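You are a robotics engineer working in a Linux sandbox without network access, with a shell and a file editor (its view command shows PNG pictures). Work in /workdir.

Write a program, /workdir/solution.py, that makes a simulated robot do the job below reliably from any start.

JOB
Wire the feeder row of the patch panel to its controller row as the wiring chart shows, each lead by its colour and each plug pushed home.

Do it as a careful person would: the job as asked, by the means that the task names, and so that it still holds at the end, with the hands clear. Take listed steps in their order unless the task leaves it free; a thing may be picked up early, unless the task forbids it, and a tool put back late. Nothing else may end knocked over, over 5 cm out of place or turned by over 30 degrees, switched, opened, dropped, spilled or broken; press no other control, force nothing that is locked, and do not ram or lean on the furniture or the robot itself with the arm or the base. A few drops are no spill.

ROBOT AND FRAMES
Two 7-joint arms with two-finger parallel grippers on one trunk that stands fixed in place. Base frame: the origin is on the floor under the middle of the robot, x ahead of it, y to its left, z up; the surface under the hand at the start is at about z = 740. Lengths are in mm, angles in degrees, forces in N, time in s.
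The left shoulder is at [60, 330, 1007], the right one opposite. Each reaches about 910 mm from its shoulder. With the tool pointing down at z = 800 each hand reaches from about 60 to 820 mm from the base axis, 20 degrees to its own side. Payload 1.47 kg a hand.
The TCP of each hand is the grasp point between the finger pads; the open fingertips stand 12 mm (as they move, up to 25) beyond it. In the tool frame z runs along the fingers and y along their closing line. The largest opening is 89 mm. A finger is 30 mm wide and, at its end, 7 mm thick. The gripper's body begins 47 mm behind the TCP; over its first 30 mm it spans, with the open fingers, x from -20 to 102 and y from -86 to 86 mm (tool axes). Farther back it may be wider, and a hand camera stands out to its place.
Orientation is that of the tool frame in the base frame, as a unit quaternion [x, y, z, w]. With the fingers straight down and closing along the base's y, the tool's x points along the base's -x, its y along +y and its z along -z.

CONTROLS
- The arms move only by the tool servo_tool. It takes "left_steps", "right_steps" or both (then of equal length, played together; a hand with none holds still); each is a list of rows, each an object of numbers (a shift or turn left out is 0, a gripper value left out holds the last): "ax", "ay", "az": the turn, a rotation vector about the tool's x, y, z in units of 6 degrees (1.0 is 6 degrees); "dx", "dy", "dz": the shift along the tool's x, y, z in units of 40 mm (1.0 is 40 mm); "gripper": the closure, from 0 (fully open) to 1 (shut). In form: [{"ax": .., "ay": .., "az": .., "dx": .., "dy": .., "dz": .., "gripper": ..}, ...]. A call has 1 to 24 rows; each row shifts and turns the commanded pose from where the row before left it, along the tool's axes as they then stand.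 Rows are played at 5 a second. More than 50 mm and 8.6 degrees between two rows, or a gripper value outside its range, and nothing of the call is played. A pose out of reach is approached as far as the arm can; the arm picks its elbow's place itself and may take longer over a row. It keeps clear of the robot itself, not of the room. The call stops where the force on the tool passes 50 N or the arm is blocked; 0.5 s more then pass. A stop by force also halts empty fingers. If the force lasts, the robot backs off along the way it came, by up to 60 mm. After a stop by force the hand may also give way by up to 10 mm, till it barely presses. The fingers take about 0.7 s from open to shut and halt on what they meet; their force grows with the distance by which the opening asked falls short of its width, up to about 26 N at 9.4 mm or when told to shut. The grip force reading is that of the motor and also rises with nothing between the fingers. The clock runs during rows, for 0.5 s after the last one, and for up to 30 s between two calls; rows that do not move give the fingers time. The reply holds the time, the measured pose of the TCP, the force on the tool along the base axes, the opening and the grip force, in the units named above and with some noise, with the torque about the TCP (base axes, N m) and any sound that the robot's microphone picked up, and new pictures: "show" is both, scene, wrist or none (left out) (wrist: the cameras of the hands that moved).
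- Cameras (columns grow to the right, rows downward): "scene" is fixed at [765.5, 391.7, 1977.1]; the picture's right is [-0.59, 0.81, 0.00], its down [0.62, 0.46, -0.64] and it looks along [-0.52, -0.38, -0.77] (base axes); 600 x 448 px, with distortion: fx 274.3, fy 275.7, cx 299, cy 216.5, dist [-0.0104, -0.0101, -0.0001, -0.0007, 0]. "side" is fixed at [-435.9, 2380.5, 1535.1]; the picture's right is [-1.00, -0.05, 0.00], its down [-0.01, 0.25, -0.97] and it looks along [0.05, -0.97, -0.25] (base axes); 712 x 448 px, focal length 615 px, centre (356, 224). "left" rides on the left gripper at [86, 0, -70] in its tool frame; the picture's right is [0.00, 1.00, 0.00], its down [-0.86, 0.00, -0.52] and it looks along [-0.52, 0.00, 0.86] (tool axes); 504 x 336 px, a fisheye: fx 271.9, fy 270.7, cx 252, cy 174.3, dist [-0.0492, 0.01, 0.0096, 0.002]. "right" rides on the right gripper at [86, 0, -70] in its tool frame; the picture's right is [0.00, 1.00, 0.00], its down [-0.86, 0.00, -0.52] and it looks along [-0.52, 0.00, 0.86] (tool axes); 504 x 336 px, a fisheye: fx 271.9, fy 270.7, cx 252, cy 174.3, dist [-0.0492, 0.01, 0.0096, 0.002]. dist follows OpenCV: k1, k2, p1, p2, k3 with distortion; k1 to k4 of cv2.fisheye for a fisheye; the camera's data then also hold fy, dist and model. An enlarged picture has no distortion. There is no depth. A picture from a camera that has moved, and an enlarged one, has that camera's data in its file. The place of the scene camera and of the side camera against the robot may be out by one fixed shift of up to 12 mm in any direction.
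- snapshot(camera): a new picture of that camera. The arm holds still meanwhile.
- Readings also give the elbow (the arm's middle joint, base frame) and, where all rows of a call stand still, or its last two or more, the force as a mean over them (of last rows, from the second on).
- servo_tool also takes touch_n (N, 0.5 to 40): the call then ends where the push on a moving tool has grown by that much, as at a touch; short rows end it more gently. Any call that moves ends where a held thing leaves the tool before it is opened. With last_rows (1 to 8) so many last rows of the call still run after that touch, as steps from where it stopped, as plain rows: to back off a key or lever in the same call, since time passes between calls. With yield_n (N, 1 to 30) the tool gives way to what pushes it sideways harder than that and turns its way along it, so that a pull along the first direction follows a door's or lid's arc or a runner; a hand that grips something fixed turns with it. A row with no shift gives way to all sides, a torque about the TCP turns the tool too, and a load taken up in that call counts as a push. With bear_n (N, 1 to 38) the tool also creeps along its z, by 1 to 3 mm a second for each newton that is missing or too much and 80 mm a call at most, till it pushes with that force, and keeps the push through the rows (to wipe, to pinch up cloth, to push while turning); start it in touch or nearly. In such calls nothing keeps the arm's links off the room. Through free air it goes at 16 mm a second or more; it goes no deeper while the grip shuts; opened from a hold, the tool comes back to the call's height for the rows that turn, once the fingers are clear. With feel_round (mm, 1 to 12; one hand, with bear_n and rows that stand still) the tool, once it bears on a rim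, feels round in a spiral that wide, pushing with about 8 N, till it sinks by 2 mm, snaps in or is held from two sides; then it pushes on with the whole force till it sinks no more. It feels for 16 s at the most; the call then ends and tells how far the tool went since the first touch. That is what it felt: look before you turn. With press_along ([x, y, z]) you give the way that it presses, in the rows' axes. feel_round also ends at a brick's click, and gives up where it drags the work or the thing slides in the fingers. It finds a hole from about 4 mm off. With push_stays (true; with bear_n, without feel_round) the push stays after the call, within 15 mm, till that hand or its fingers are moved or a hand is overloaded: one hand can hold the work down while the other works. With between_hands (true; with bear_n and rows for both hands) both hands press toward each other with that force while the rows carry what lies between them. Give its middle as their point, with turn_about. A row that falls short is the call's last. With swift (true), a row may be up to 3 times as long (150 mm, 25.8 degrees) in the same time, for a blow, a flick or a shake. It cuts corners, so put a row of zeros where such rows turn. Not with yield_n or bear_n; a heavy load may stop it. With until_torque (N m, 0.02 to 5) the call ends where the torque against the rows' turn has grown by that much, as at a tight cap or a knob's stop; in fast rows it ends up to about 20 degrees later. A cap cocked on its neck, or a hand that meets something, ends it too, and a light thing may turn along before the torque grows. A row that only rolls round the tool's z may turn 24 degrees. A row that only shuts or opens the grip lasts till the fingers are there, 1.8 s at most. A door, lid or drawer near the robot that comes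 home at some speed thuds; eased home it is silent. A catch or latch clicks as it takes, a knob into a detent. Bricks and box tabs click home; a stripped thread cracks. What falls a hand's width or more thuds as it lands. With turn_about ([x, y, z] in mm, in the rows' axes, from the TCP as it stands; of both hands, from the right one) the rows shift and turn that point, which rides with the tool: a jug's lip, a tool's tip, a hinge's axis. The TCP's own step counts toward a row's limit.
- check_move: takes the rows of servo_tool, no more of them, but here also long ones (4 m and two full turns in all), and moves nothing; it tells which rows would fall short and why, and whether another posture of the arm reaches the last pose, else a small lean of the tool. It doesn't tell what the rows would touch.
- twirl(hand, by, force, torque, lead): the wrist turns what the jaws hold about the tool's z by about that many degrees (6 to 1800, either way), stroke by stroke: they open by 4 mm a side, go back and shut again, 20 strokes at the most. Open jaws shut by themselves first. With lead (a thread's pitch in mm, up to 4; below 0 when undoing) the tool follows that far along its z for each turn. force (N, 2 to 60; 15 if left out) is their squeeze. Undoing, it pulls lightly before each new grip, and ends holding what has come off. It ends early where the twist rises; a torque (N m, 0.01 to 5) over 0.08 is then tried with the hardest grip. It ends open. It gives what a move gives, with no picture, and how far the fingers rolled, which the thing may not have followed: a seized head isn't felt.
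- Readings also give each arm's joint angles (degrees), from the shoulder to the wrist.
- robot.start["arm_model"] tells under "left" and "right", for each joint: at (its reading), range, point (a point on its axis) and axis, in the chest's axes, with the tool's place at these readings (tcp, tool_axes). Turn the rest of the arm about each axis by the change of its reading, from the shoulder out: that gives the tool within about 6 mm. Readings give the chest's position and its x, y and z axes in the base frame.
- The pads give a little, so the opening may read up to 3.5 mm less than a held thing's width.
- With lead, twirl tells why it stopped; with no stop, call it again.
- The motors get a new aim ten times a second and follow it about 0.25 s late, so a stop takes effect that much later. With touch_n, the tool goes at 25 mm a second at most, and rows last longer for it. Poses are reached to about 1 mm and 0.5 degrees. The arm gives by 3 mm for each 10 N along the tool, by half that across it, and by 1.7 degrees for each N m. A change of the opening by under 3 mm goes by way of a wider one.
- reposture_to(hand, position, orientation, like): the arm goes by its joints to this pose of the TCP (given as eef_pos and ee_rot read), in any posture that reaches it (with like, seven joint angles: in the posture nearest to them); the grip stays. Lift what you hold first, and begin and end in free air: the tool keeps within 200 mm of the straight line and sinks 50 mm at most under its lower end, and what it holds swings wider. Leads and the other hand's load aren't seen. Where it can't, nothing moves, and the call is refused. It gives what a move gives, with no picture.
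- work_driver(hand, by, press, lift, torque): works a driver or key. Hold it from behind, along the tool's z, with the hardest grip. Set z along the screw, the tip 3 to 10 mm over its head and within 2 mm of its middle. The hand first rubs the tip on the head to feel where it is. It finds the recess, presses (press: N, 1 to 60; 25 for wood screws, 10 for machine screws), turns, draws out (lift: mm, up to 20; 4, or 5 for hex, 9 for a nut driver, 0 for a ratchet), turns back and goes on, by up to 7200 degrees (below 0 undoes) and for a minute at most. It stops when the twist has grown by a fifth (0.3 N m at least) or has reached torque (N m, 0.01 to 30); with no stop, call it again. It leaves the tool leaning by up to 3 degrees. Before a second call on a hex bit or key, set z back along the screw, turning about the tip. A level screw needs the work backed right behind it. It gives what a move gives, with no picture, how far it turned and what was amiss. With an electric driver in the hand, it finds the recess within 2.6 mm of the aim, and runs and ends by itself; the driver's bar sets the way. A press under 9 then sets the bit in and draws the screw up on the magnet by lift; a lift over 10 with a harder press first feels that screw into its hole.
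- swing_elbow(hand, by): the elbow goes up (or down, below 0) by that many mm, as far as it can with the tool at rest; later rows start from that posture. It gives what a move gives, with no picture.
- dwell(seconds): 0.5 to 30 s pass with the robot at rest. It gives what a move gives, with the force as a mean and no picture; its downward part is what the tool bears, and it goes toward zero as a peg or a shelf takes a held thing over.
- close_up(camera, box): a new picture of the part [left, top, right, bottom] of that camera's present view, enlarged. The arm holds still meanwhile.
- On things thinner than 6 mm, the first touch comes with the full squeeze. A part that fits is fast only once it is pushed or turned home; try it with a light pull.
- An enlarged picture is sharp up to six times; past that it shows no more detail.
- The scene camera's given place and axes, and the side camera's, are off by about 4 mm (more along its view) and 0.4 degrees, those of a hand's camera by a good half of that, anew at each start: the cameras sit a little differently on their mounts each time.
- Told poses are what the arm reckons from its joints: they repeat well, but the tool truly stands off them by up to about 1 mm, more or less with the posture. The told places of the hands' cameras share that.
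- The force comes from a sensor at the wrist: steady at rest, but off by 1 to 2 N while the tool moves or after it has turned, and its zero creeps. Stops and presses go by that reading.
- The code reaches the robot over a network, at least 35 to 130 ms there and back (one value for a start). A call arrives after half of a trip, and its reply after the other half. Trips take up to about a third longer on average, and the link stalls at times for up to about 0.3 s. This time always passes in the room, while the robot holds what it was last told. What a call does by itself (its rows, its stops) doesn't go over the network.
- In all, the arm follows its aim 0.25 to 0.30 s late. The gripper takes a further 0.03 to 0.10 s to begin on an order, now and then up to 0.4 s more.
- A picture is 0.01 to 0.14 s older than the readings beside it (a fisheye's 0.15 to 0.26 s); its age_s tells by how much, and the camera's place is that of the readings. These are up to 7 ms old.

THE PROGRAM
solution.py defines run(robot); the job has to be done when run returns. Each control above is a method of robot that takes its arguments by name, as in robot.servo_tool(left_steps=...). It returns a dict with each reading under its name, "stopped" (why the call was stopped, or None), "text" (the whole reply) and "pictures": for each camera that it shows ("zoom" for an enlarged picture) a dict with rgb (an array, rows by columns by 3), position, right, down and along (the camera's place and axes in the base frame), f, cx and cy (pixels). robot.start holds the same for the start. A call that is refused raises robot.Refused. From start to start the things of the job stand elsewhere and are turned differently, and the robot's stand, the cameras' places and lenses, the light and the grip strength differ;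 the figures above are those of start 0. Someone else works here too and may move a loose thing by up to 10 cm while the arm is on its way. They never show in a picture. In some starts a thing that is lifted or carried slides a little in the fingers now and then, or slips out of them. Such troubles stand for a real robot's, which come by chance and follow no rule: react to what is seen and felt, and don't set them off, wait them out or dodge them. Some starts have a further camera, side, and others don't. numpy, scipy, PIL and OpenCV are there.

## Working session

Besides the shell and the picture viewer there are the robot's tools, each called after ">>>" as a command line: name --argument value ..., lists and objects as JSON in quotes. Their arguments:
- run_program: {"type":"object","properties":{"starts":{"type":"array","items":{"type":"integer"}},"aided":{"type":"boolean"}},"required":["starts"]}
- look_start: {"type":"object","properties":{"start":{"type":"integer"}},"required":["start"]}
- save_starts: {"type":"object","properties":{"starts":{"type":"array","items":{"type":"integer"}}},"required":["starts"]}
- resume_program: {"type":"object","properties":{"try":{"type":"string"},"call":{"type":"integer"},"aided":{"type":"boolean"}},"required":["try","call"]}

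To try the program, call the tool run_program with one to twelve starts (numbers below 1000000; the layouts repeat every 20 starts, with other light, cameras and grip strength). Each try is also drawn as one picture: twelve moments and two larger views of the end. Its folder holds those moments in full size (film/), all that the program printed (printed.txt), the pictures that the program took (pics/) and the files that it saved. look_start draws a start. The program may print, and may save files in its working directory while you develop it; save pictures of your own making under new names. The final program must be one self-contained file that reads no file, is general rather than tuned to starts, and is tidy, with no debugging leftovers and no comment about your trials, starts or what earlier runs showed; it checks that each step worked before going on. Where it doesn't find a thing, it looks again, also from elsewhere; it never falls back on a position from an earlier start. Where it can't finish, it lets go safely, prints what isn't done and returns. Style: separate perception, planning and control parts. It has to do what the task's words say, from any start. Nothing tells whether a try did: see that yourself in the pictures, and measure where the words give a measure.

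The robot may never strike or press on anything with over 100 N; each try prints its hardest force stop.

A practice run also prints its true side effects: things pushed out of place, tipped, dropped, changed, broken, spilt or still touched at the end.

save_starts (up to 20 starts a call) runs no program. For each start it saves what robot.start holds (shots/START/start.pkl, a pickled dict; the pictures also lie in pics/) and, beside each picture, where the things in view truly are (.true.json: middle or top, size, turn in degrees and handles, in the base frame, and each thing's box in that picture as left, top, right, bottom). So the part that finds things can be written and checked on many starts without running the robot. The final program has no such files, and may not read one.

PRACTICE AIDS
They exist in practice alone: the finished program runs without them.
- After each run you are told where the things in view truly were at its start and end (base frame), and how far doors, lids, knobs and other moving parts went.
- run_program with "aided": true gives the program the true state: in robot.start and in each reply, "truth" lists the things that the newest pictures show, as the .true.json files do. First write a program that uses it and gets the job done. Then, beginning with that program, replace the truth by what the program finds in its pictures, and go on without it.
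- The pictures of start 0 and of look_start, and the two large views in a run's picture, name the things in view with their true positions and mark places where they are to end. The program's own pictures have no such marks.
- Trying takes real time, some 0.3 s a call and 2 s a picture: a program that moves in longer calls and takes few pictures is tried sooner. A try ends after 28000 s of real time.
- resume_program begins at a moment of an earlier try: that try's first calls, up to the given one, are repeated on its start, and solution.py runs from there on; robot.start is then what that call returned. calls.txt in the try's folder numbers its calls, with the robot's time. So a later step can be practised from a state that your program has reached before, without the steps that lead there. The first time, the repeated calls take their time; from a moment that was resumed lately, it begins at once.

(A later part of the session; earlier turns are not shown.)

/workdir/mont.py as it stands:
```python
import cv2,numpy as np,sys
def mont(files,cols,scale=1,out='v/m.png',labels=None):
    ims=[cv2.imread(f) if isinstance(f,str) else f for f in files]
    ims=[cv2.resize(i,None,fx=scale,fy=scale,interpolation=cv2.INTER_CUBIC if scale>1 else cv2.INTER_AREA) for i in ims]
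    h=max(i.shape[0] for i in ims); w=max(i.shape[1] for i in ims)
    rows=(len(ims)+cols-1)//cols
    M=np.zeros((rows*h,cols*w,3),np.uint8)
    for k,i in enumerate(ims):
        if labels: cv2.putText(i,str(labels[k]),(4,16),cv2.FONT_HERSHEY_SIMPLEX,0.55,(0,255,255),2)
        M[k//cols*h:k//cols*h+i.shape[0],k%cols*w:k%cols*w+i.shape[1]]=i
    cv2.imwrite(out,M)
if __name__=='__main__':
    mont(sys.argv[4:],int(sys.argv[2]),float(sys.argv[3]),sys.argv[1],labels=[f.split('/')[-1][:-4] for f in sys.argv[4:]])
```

```bash
cd /workdir && sed -n 221,335p runs/021_start112/dev.txt | cut -c1-210
```

```text
STEP purple set() {'right': Plug(middle=array([ 4.25,  1.23, 23.9 ]), axis=array([0.59, 0.01, 0.81])), 'left': Plug(middle=array([ 3.22,  0.27, 23.47]), axis=array([ 0.6 , -0.01,  0.8 ]))} []
  #141 t=234.6 servo L n=21  p=[291.0, -118.8, 891.7] F=[0.3, -0.1, 0.0] op=14.1 J=[5, 1, 58, 139, 65, 16, 93]
  #141 t=234.6 servo R n=21  p=[427.7, -209.4, 932.8] F=[-0.4, -0.2, 0.1] op=14.1 J=[1, -1, 0, 127, 32, 76, 47]
  #142 close_up left [186, 150, 324, 288]
held left [ 4.55  0.23 21.19] 35.8 tip [22.1  -0.03 45.52] 0.96
  #143 t=238.6 servo L n=16  p=[291.7, -123.1, 836.7] F=[0.1, 0.2, -0.3] op=14.1 J=[6, 18, 60, 138, 66, 1, 85]
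  #144 close_up left [174, 130, 334, 290]
held left [ 4.28  0.34 21.78] 36.9 tip [22.3   0.07 45.76] 0.9
hole [ 1.03 -0.31  0.63]
  #145 t=240.0 servo L n=3  p=[292.2, -122.0, 834.8] F=[0.0, 0.0, -0.3] op=14.1 J=[4, 20, 62, 138, 68, 0, 81]
  #146 t=242.2 servo L n=8 {'touch_n': 9} p=[292.2, -121.8, 824.4] F=[-0.6, 0.3, 2.7] op=14.1 J=[2, 25, 65, 137, 70, -5, 77]
entered 6.6 [-0.6  0.3  3. ] [ 0.16 -0.12 -7.23]
  #147 t=243.2 servo L n=2  p=[292.1, -121.7, 822.1] F=[-0.5, 0.2, 3.1] op=14.1 J=[2, 26, 66, 137, 70, -6, 76]
pushed 8.9 [-0.5  0.2  3.4] [ 0.05  0.01 -9.54] []
  #148 t=244.2 servo L n=2  p=[292.1, -121.7, 820.9] F=[-0.5, 2.0, 8.6] op=14.1 J=[2, 27, 66, 137, 70, -6, 76]
pushed 10.1 [-0.5  2.   8.9] [  0.21  -0.02 -10.73] []
  #149 t=245.3 servo L n=2  p=[292.0, -121.6, 820.1] F=[-1.7, 1.3, 10.8] op=14.1 J=[1, 28, 67, 137, 70, -7, 75]
pushed 10.9 [-1.7  1.3 11.1] [  0.12  -0.07 -11.5 ] []
  #150 t=246.3 servo L n=2  p=[292.0, -121.6, 819.3] F=[-0.4, 1.6, 13.7] op=14.1 J=[0, 29, 68, 137, 70, -8, 74]
pushed 11.7 [-0.4  1.6 14. ] [  0.19  -0.14 -12.29] []
  #151 t=249.5 servo L n=13  p=[292.1, -122.4, 815.3] F=[-0.1, -0.7, 10.0] op=14.1 J=[-4, 44, 77, 130, 89, -22, 48]
       ['heard: snap']
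pushed 15.6 [-0.1 -0.7 10.3] [ -0.04  -1.07 -16.26] ['heard: snap']
  #152 t=250.5 servo L n=2  p=[292.0, -122.4, 815.2] F=[-0.2, 0.0, 15.0] op=14.1 J=[-4, 44, 77, 130, 89, -22, 48]
pushed 15.7 [-0.2  0.  15.3] [  0.02  -1.1  -16.36] ['heard: snap']
  #153 close_up left [190, 172, 320, 303]
gap -1.06 1
  #154 t=252.1 servo L n=1  p=[292.0, -122.3, 815.2] F=[-0.2, 0.0, 0.0] op=26.2 J=[-4, 44, 76, 130, 89, -22, 48]
  #155 t=253.6 servo L n=4  p=[292.0, -78.4, 864.9] F=[0.2, 0.0, 0.1] op=26.2 J=[-19, 48, 92, 131, 107, -31, 28]
  #156 t=257.8 servo L n=18  p=[381.0, 340.2, 1049.2] F=[0.2, -0.6, 0.2] op=26.2 J=[-74, 43, 112, 109, 141, -90, -136]
  #157 t=263.9 repos L n=0  p=[379.9, 340.2, 1050.6] F=[0.1, 0.2, 0.0] op=26.2 J=[-2, -31, 0, 132, 0, 79, -2]
STEP purple {0} {'right': Plug(middle=array([ 4.25,  1.23, 23.9 ]), axis=array([0.59, 0.01, 0.81]))} []
  #158 t=266.3 servo R n=9  p=[367.3, -180.6, 893.2] F=[-0.2, -0.1, 0.2] op=14.1 J=[6, 3, 5, 128, 23, 79, 30]
  #159 close_up right [191, 145, 328, 282]
held right [ 2.49  2.05 24.89] 38.7 tip [21.26  2.1  48.29] 0.83
  #160 t=270.3 servo R n=16  p=[370.4, -181.2, 837.6] F=[-0.5, -0.1, 0.2] op=14.1 J=[6, 11, 4, 129, 24, 73, 27]
  #161 close_up right [184, 128, 338, 283]
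held right [ 1.48  2.29 26.8 ] 38.6 tip [20.18  2.26 50.26] 0.78
hole [-0.26 -0.36  0.11]
  #162 t=271.7 servo R n=3  p=[370.9, -182.5, 836.1] F=[-0.4, 0.0, 0.1] op=14.1 J=[6, 11, 4, 129, 24, 72, 26]
  #163 t=273.7 servo R n=8 {'touch_n': 9} p=[371.8, -182.4, 831.8] F=[-0.6, -0.2, 1.3] op=14.1 J=[6, 12, 4, 129, 24, 72, 26]
       ["stopped in row 7 (right hand): the force on the tool changed by as much as was asked; the commanded pose now lies on the row's line, as far along as the tool got"]
entered 1.2 [-0.2 -0.2  1.2] [ 0.36 -0.21 -1.3 ]
  #164 t=286.7 servo R n=3 {'bear_n': 14, 'feel_round': 4} p=[375.4, -184.5, 825.2] F=[-0.2, 0.0, 0.2] op=14.1 J=[5, 15, 4, 126, 24, 74, 24]
       ['the right tool went since the first touch: [3.4, -2.0, -6.2]', 'stopped in row 3 (right hand): it sank and bears again, or is held from two sides; the commanded pose is now the measured one']
felt 7.0 [0.2 0.  0.1] [ 1.71 -1.25 -7.09]
  #165 t=287.7 servo R n=2  p=[375.7, -184.6, 825.2] F=[-1.3, -0.4, 5.5] op=14.1 J=[5, 16, 4, 126, 24, 74, 24]
pushed 6.9 [-0.9 -0.4  5.4] [ 1.79 -1.28 -7.01] []
  #166 t=288.7 servo R n=2  p=[376.0, -184.7, 824.8] F=[-3.0, -1.0, 14.4] op=14.1 J=[5, 16, 4, 126, 24, 75, 24]
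pushed 7.2 [-2.6 -1.  14.3] [ 1.68 -1.28 -7.26] []
  #167 t=293.3 servo R n=20  p=[376.4, -185.1, 823.8] F=[-1.0, -0.5, 16.3] op=14.1 J=[5, 16, 4, 126, 24, 74, 24]
pushed 8.4 [-0.6 -0.5 16.2] [ 2.73 -1.73 -8.48] []
  #168 t=298.0 servo R n=20  p=[378.1, -185.6, 822.6] F=[-0.7, -2.5, 20.8] op=14.1 J=[5, 16, 4, 125, 24, 75, 24]
pushed 9.4 [-0.3 -2.5 20.7] [ 4.   -2.12 -9.52] []
  #169 t=302.4 servo R n=19  p=[378.4, -186.0, 822.3] F=[0.4, -2.3, 20.6] op=14.1 J=[5, 16, 4, 126, 24, 74, 24]
pushed 9.9 [ 0.8 -2.3 20.5] [ 4.7  -2.62 -9.97] []
  #170 t=306.8 servo R n=19  p=[379.3, -186.5, 821.6] F=[1.9, -3.0, 20.5] op=14.1 J=[5, 16, 4, 126, 24, 74, 24]
pushed 10.6 [ 2.3 -3.  20.4] [  5.61  -3.13 -10.67] []
  #171 t=311.2 servo R n=19  p=[380.1, -187.6, 821.2] F=[2.5, -1.0, 19.7] op=14.1 J=[5, 16, 4, 126, 24, 74, 24]
pushed 11.0 [ 2.9 -1.  19.6] [  6.56  -4.04 -11.1 ] []
  #172 t=315.6 servo R n=19  p=[381.6, -188.0, 819.7] F=[3.7, -3.4, 18.6] op=14.1 J=[5, 17, 4, 125, 24, 74, 24]
pushed 12.5 [ 4.1 -3.4 18.5] [  8.03  -4.66 -12.62] []
  #173 t=316.6 servo R n=2  p=[382.0, -188.5, 818.9] F=[3.6, -2.5, 21.9] op=14.1 J=[5, 17, 4, 125, 24, 74, 24]
pushed 13.3 [ 4.  -2.5 21.8] [  8.36  -4.92 -13.36] []
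  #174 t=318.7 servo R n=7  p=[375.4, -187.0, 834.9] F=[-0.1, 0.1, -0.2] op=14.1 J=[5, 14, 4, 126, 24, 76, 25]
  #175 t=320.5 servo R n=6  p=[381.5, -189.0, 929.3] F=[-0.4, 0.2, -0.3] op=14.1 J=[4, 6, 3, 120, 23, 90, 29]
  #176 close_up right [194, 146, 329, 281]
held right [-3.67  2.26 26.39] 36.7 tip [14.25  2.08 50.45] 0.76
>> purple lead: a plug would not go home
STEP purple {0} {'right': Plug(middle=array([-3.67,  2.26, 26.39]), axis=array([ 0.6 , -0.01,  0.8 ]))} []
  #177 t=322.3 servo R n=5  p=[374.5, -183.1, 889.8] F=[-0.3, 0.4, -0.3] op=14.1 J=[6, 4, 4, 127, 23, 79, 30]
  #178 close_up right [195, 156, 327, 288]
held right [-3.56  2.43 26.2 ] 34.6 tip [13.46  2.22 50.91] 0.75
  #179 t=325.7 servo R n=13  p=[373.7, -183.2, 832.8] F=[-0.2, 0.2, -0.1] op=14.1 J=[7, 9, 5, 131, 23, 68, 28]
  #180 close_up right [190, 145, 333, 288]
held right [-3.03  2.04 25.29] 34.8 tip [14.1   1.77 49.92] 0.8
hole [-0.23 -0.32  0.09]
  #181 t=327.1 servo R n=3  p=[372.7, -183.9, 833.9] F=[-0.3, 0.1, -0.5] op=14.1 J=[6, 9, 5, 131, 24, 69, 27]
  #182 t=329.4 servo R n=8 {'touch_n': 9} p=[373.3, -183.6, 826.9] F=[-0.3, -0.1, 1.3] op=14.1 J=[6, 10, 5, 131, 23, 68, 27]
       ["stopped in row 8 (right hand): the force on the tool changed by as much as was asked; the commanded pose now lies on the row's line, as far along as the tool got"]
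entered 3.1 [ 0.  -0.2  1.8] [ 0.52 -0.13 -3.19]
  #183 t=346.6 servo R n=3 {'bear_n': 14, 'feel_round': 4} p=[368.8, -181.0, 818.3] F=[-0.7, -5.1, 8.9] op=13.7 J=[7, 11, 5, 131, 22, 67, 26]
       ['the right tool went since the first touch: [-4.1, 2.6, -8.6]']
felt 11.8 [-0.4 -5.2  9.4] [ -4.13   1.68 -11.85]
  #184 t=347.6 servo R n=2  p=[369.9, -180.5, 816.8] F=[0.7, -2.8, 10.1] op=13.7 J=[7, 12, 5, 131, 23, 67, 26]
pushed 13.2 [ 1.  -2.9 10.6] [ -3.07   2.52 -13.29] []
  #185 t=348.7 servo R n=2  p=[370.9, -181.1, 814.7] F=[1.8, -1.8, 9.7] op=13.7 J=[7, 12, 5, 131, 23, 66, 26]
pushed 15.3 [ 2.1 -1.9 10.2] [ -1.93   1.98 -15.43] []
  #186 t=349.7 servo R n=2  p=[371.9, -181.4, 812.0] F=[2.8, -1.6, 9.7] op=13.7 J=[7, 12, 5, 131, 23, 66, 26]
pushed 18.1 [ 3.1 -1.7 10.2] [ -0.83   1.66 -18.16] []
  #187 t=350.7 servo R n=2  p=[372.1, -181.5, 809.8] F=[3.0, -1.4, 9.5] op=13.7 J=[7, 12, 5, 131, 23, 66, 26]
pushed 20.3 [ 3.3 -1.5 10. ] [ -0.63   1.56 -20.36] []
  #188 t=352.7 servo R n=7  p=[368.7, -181.2, 829.8] F=[0.0, 0.2, -0.3] op=13.7 J=[7, 9, 5, 132, 22, 68, 27]
  #189 t=354.5 servo R n=6  p=[372.4, -181.2, 919.4] F=[0.1, 0.0, -0.1] op=13.7 J=[6, 1, 5, 126, 21, 83, 31]
  #190 close_up right [195, 157, 327, 289]
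held right [-7.44  2.64 17.59] 33.4 tip [ 9.06  2.53 42.65] 0.46
>> purple lead: a plug would not go home
STEP purple {0} {'right': Plug(middle=array([-3.03,  2.04, 25.29]), axis=array([ 0.57, -0.01,  0.82]))} ['right']
  #191 t=356.3 servo R n=5  p=[423.2, -210.1, 951.3] F=[-11.2, 6.9, -14.0] op=13.7 J=[1, -3, 0, 126, 30, 78, 48]
>> purple lead: the right arm fell short
STEP purple {0} {'right': Plug(middle=array([-3.03,  2.04, 25.29]), axis=array([ 0.57, -0.01,  0.82]))} ['right']
  #192 t=357.1 servo R n=1  p=[426.8, -212.6, 954.7] F=[-16.8, 11.0, -21.6] op=13.7 J=[1, -3, 0, 125, 30, 79, 49]
  #193 t=361.8 servo L n=20  p=[291.5, -83.0, 820.1] F=[-0.2, 0.0, 0.2] op=29.6 J=[12, 12, 50, 141, 84, 8, 67]
  #194 t=363.8 servo L n=7  p=[291.7, -120.5, 816.2] F=[0.3, -0.1, 0.1] op=29.6 J=[17, 19, 50, 136, 76, 2, 75]
       ['heard: pop']
  #195 t=365.0 servo L n=1  p=[291.7, -120.6, 816.3] F=[0.1, -0.1, 0.1] op=0.0 J=[18, 19, 49, 136, 74, 2, 78]
>> purple lead: the left fingers closed to 0 mm, not on a plug
  #196 t=366.0 servo L n=1  p=[291.7, -120.6, 816.3] F=[-0.1, -0.1, -0.2] op=25.8 J=[18, 19, 49, 136, 74, 2, 78]
  #197 t=367.4 servo L n=4  p=[290.9, -80.6, 872.9] F=[0.0, -0.2, 0.1] op=25.8 J=[14, -2, 46, 144, 70, 19, 87]
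  #198 t=371.6 servo L n=18  p=[380.9, 340.8, 1048.8] F=[0.0, 0.0, 0.0] op=25.8 J=[3, -31, -4, 132, -2, 79, 0]
  #199 t=372.5 repos L n=0  p=[380.2, 338.9, 1050.1] F=[-0.2, -0.6, -0.5] op=25.8 J=[-2, -31, 0, 132, 0, 79, -2]
STEP purple {0} {'right': Plug(middle=array([-3.03,  2.04, 25.29]), axis=array([ 0.57, -0.01,  0.82]))} ['right']
  #200 t=373.3 servo R n=1  p=[431.0, -214.5, 960.2] F=[-0.4, 0.0, 0.1] op=13.7 J=[1, -3, -1, 124, 30, 80, 49]
  #201 t=377.9 servo L n=20  p=[291.4, -82.2, 821.6] F=[0.1, 0.0, 0.0] op=30.0 J=[12, 11, 50, 141, 84, 9, 68]
  #202 t=379.9 servo L n=7  p=[291.3, -121.5, 815.2] F=[-0.1, 0.0, 0.1] op=30.0 J=[17, 20, 50, 135, 77, 1, 74]
```

```bash
cd /workdir && cat pm.sh ed.py; ./pm.sh 021 112 2 1.5 884 888 890 894
```

```text
#!/bin/bash
# pm.sh run start cols scale n... : montage of the pictures of these calls
python3 - "$@" <<'P'
import sys
from dev import *
run,s,cols,sc=sys.argv[1:5]; d=f'runs/{int(run):03d}_start{s}'
ims=[cv2.imread(picfile(d,int(n))) for n in sys.argv[5:]]
mont(ims,int(cols),float(sc),'v/a.png',sys.argv[5:])
P
def sub(p, old, new):
    t=open(p).read(); assert t.count(old)==1,(p,old,t.count(old)); open(p,'w').write(t.replace(old,new))
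def between(p, a, b, new):
    t=open(p).read(); i=t.index(a); j=t.index(b,i) if b else len(t); open(p,'w').write(t[:i]+new+t[j:])Traceback (most recent call last):
  File "<stdin>", line 4, in <module>
  File "/workdir/dev.py", line 48, in picfile
    return [x for x in pics(d) if '/000_' not in x][calls.index(n)]
                                                    ~~~~~~~~~~~^^^
ValueError: 884 is not in list
```

```bash
cd /workdir && cat dev.py | sed -n 30,70p; tail -25 runs/021_start112/dev.txt | cut -c1-160; ls runs/021_start112/film
```

```text
    for p in view.project(outline(view,plug,parts)[0]): cv2.circle(im,tuple(int(round(x)) for x in (p+0.5)*k-0.5),1,col,-1)
    return im
def facing(view,p):
    d=unit(p-view.position); a=unit(np.cross(d,UP)); return np.array([a,np.cross(a,d)])
import re
def setup(d):
    """panel, lenses of a dev run"""
    t=open(d+'/dev.txt').read(); l=[x for x in t.split('\n') if x.startswith('panel')][0]
    n=[float(x) for x in re.findall(r'-?\d+\.?\d*(?:e-?\d+)?',l)]
    panel=Panel(n[:3],n[3]); L={}; f=[x for x in pics(d) if '000_' not in x]
    for k,h in enumerate(HANDS):
        L[h]=Lens(); L[h].mount=np.array(n[4+6*k:10+6*k]); L[h].gain=white_balance([View(pic(x),L[h]) for x in f[1+4*k:5+4*k]],panel)
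    return panel,L
def handof(d,n):
    return re.search(r'#%d (?:snapshot|close_up) (\w+)'%n,open(d+'/dev.txt').read()).group(1)
def vw(d,n,L): return View(pic(glob.glob(d+'/pics/%03d_*.png'%n)[0]),L[handof(d,n)])
def picfile(d,n):
    calls=[int(x) for x in re.findall(r'#(\d+) (?:snapshot|close_up) ',open(d+'/dev.txt').read())]
    return [x for x in pics(d) if '/000_' not in x][calls.index(n)]
def vw(d,n,L): return View(pic(picfile(d,n)),L[handof(d,n)])
  #816 close_up right [197, 167, 326, 296]
gap -0.92 1
  #817 t=1510.5 servo R n=1  p=[368.2, 44.4, 816.1] F=[0.3, -0.1, -0.3] op=26.2 J=[19, 28, 19, 111, 31, 62, 47]
  #818 t=1512.0 servo R n=4  p=[406.2, 20.9, 865.0] F=[0.1, 0.3, -0.3] op=26.2 J=[16, 26, 17, 105, 28, 72, 48]
  #819 t=1515.0 servo R n=12  p=[379.9, -340.2, 1050.3] F=[0.6, 0.4, -0.5] op=26.2 J=[1, -31, -2, 132, -1, 79, 0]
  #820 t=1515.9 repos R n=0  p=[380.0, -339.8, 1050.1] F=[0.1, 0.2, -0.3] op=26.2 J=[-1, -31, -1, 132, -1, 79, -1]
  #821 t=1518.5 servo L n=10  p=[341.7, 18.2, 1027.1] F=[-0.1, 0.1, -0.1] op=88.5 J=[7, -22, 39, 126, 7, 64, 42]
  #822 snapshot left 
final {('red', 0): 1.0, ('red', 1): 0.99, ('orange', 0): 1.0, ('orange', 1): 1.0, ('yellow', 0): 1.0, ('yellow', 1): 1.0, ('green', 0): 1.0, ('green', 1): 1.0, 
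  #823 t=1521.6 servo L n=8  p=[380.5, 339.9, 1050.2] F=[-0.3, 0.1, -0.3] op=88.5 J=[-1, -31, 0, 132, 0, 79, -2]
  #824 t=1522.6 repos L n=0  p=[379.9, 338.8, 1050.2] F=[-0.2, -0.1, -0.3] op=88.5 J=[-1, -31, 0, 132, 0, 79, -2]
  #825 t=1524.8 servo R n=8  p=[341.8, -100.7, 1027.9] F=[0.1, 0.2, -0.4] op=88.9 J=[8, -33, 28, 136, 11, 66, 30]
  #826 snapshot right 
final {('red', 0): 1.0, ('red', 1): 1.0, ('orange', 0): 0.07, ('orange', 1): 1.0, ('yellow', 0): 1.0, ('yellow', 1): 1.0, ('green', 0): 0.0, ('green', 1): 0.95,
  #827 t=1526.5 servo R n=5  p=[271.6, -41.1, 1028.0] F=[0.3, 0.1, -0.4] op=88.9 J=[13, -37, 36, 135, 15, 69, 40]
  #828 snapshot right 
final {('red', 0): 0.94, ('red', 1): 0.99, ('orange', 0): 1.0, ('orange', 1): 0.93, ('yellow', 0): 1.0, ('yellow', 1): 1.0, ('green', 0): 0.0, ('green', 1): 1.0
  #829 t=1529.6 servo R n=8  p=[380.1, -340.4, 1050.8] F=[0.4, 0.4, -0.2] op=88.9 J=[2, -32, -2, 132, -2, 79, 0]
  #830 t=1531.2 repos R n=0  p=[380.2, -340.4, 1050.1] F=[0.2, -0.1, -0.1] op=88.9 J=[-1, -31, 0, 132, 0, 79, -2]
  #831 t=1534.8 servo L n=11  p=[403.1, -39.4, 1027.0] F=[0.0, -0.2, -0.2] op=88.5 J=[11, 0, 40, 109, -9, 65, 54]
  #832 snapshot left 
final {('red', 0): 0.72, ('red', 1): 0.98, ('orange', 0): 0.99, ('orange', 1): 1.0, ('yellow', 0): 1.0, ('yellow', 1): 1.0, ('green', 0): 0.98, ('green', 1): 0.
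  #833 t=1537.5 servo L n=9  p=[380.6, 340.4, 1049.5] F=[-0.4, -0.4, -0.1] op=88.5 J=[-2, -31, 0, 132, 0, 79, -2]
  #834 t=1538.3 repos L n=0  p=[379.8, 340.8, 1050.5] F=[-0.5, 0.1, -0.2] op=88.5 J=[-2, -31, 0, 132, 0, 79, -2]
>> not done: the purple lead, the white lead
00_0s.png
01_48s.png
02_96s.png
03_159s.png
04_223s.png
05_365s.png
06_510s.png
07_745s.png
08_876s.png
09_1082s.png
10_1267s.png
11_1538s.png
```

```bash
cd /workdir && ./pm.sh 021 112 3 1.0 144 159 161 176 180 190
```

```text
(no output)
```

View /workdir/v/a.png

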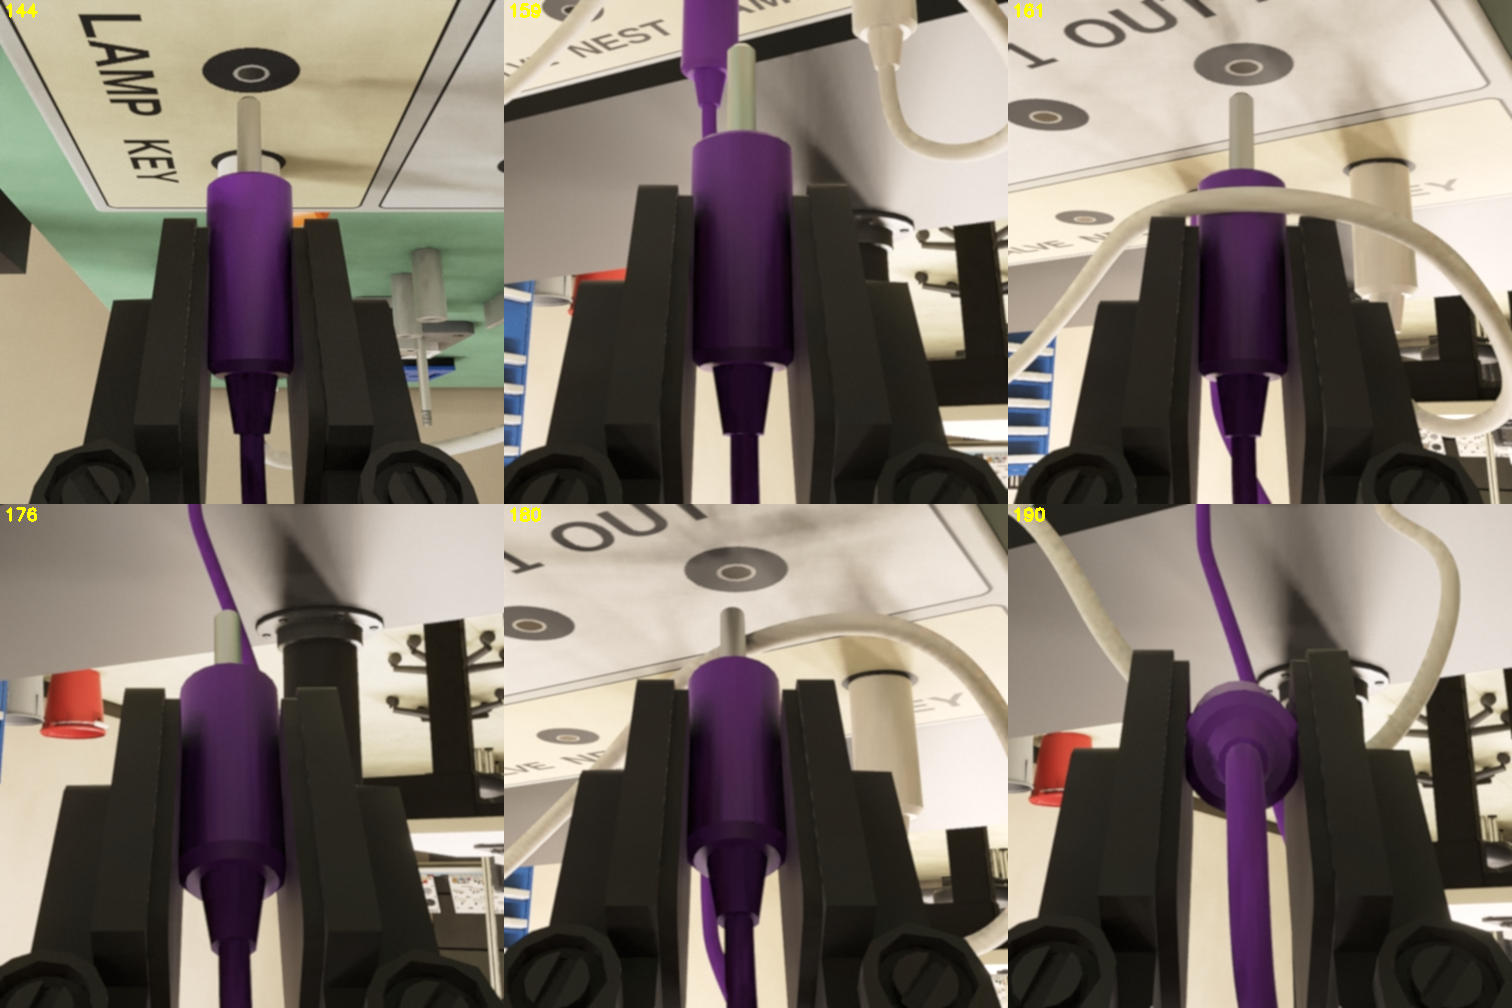

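```bash
cd /workdir && ./pm.sh 021 112 2 1.6 822 826 828 832
```

```text
(no output)
```

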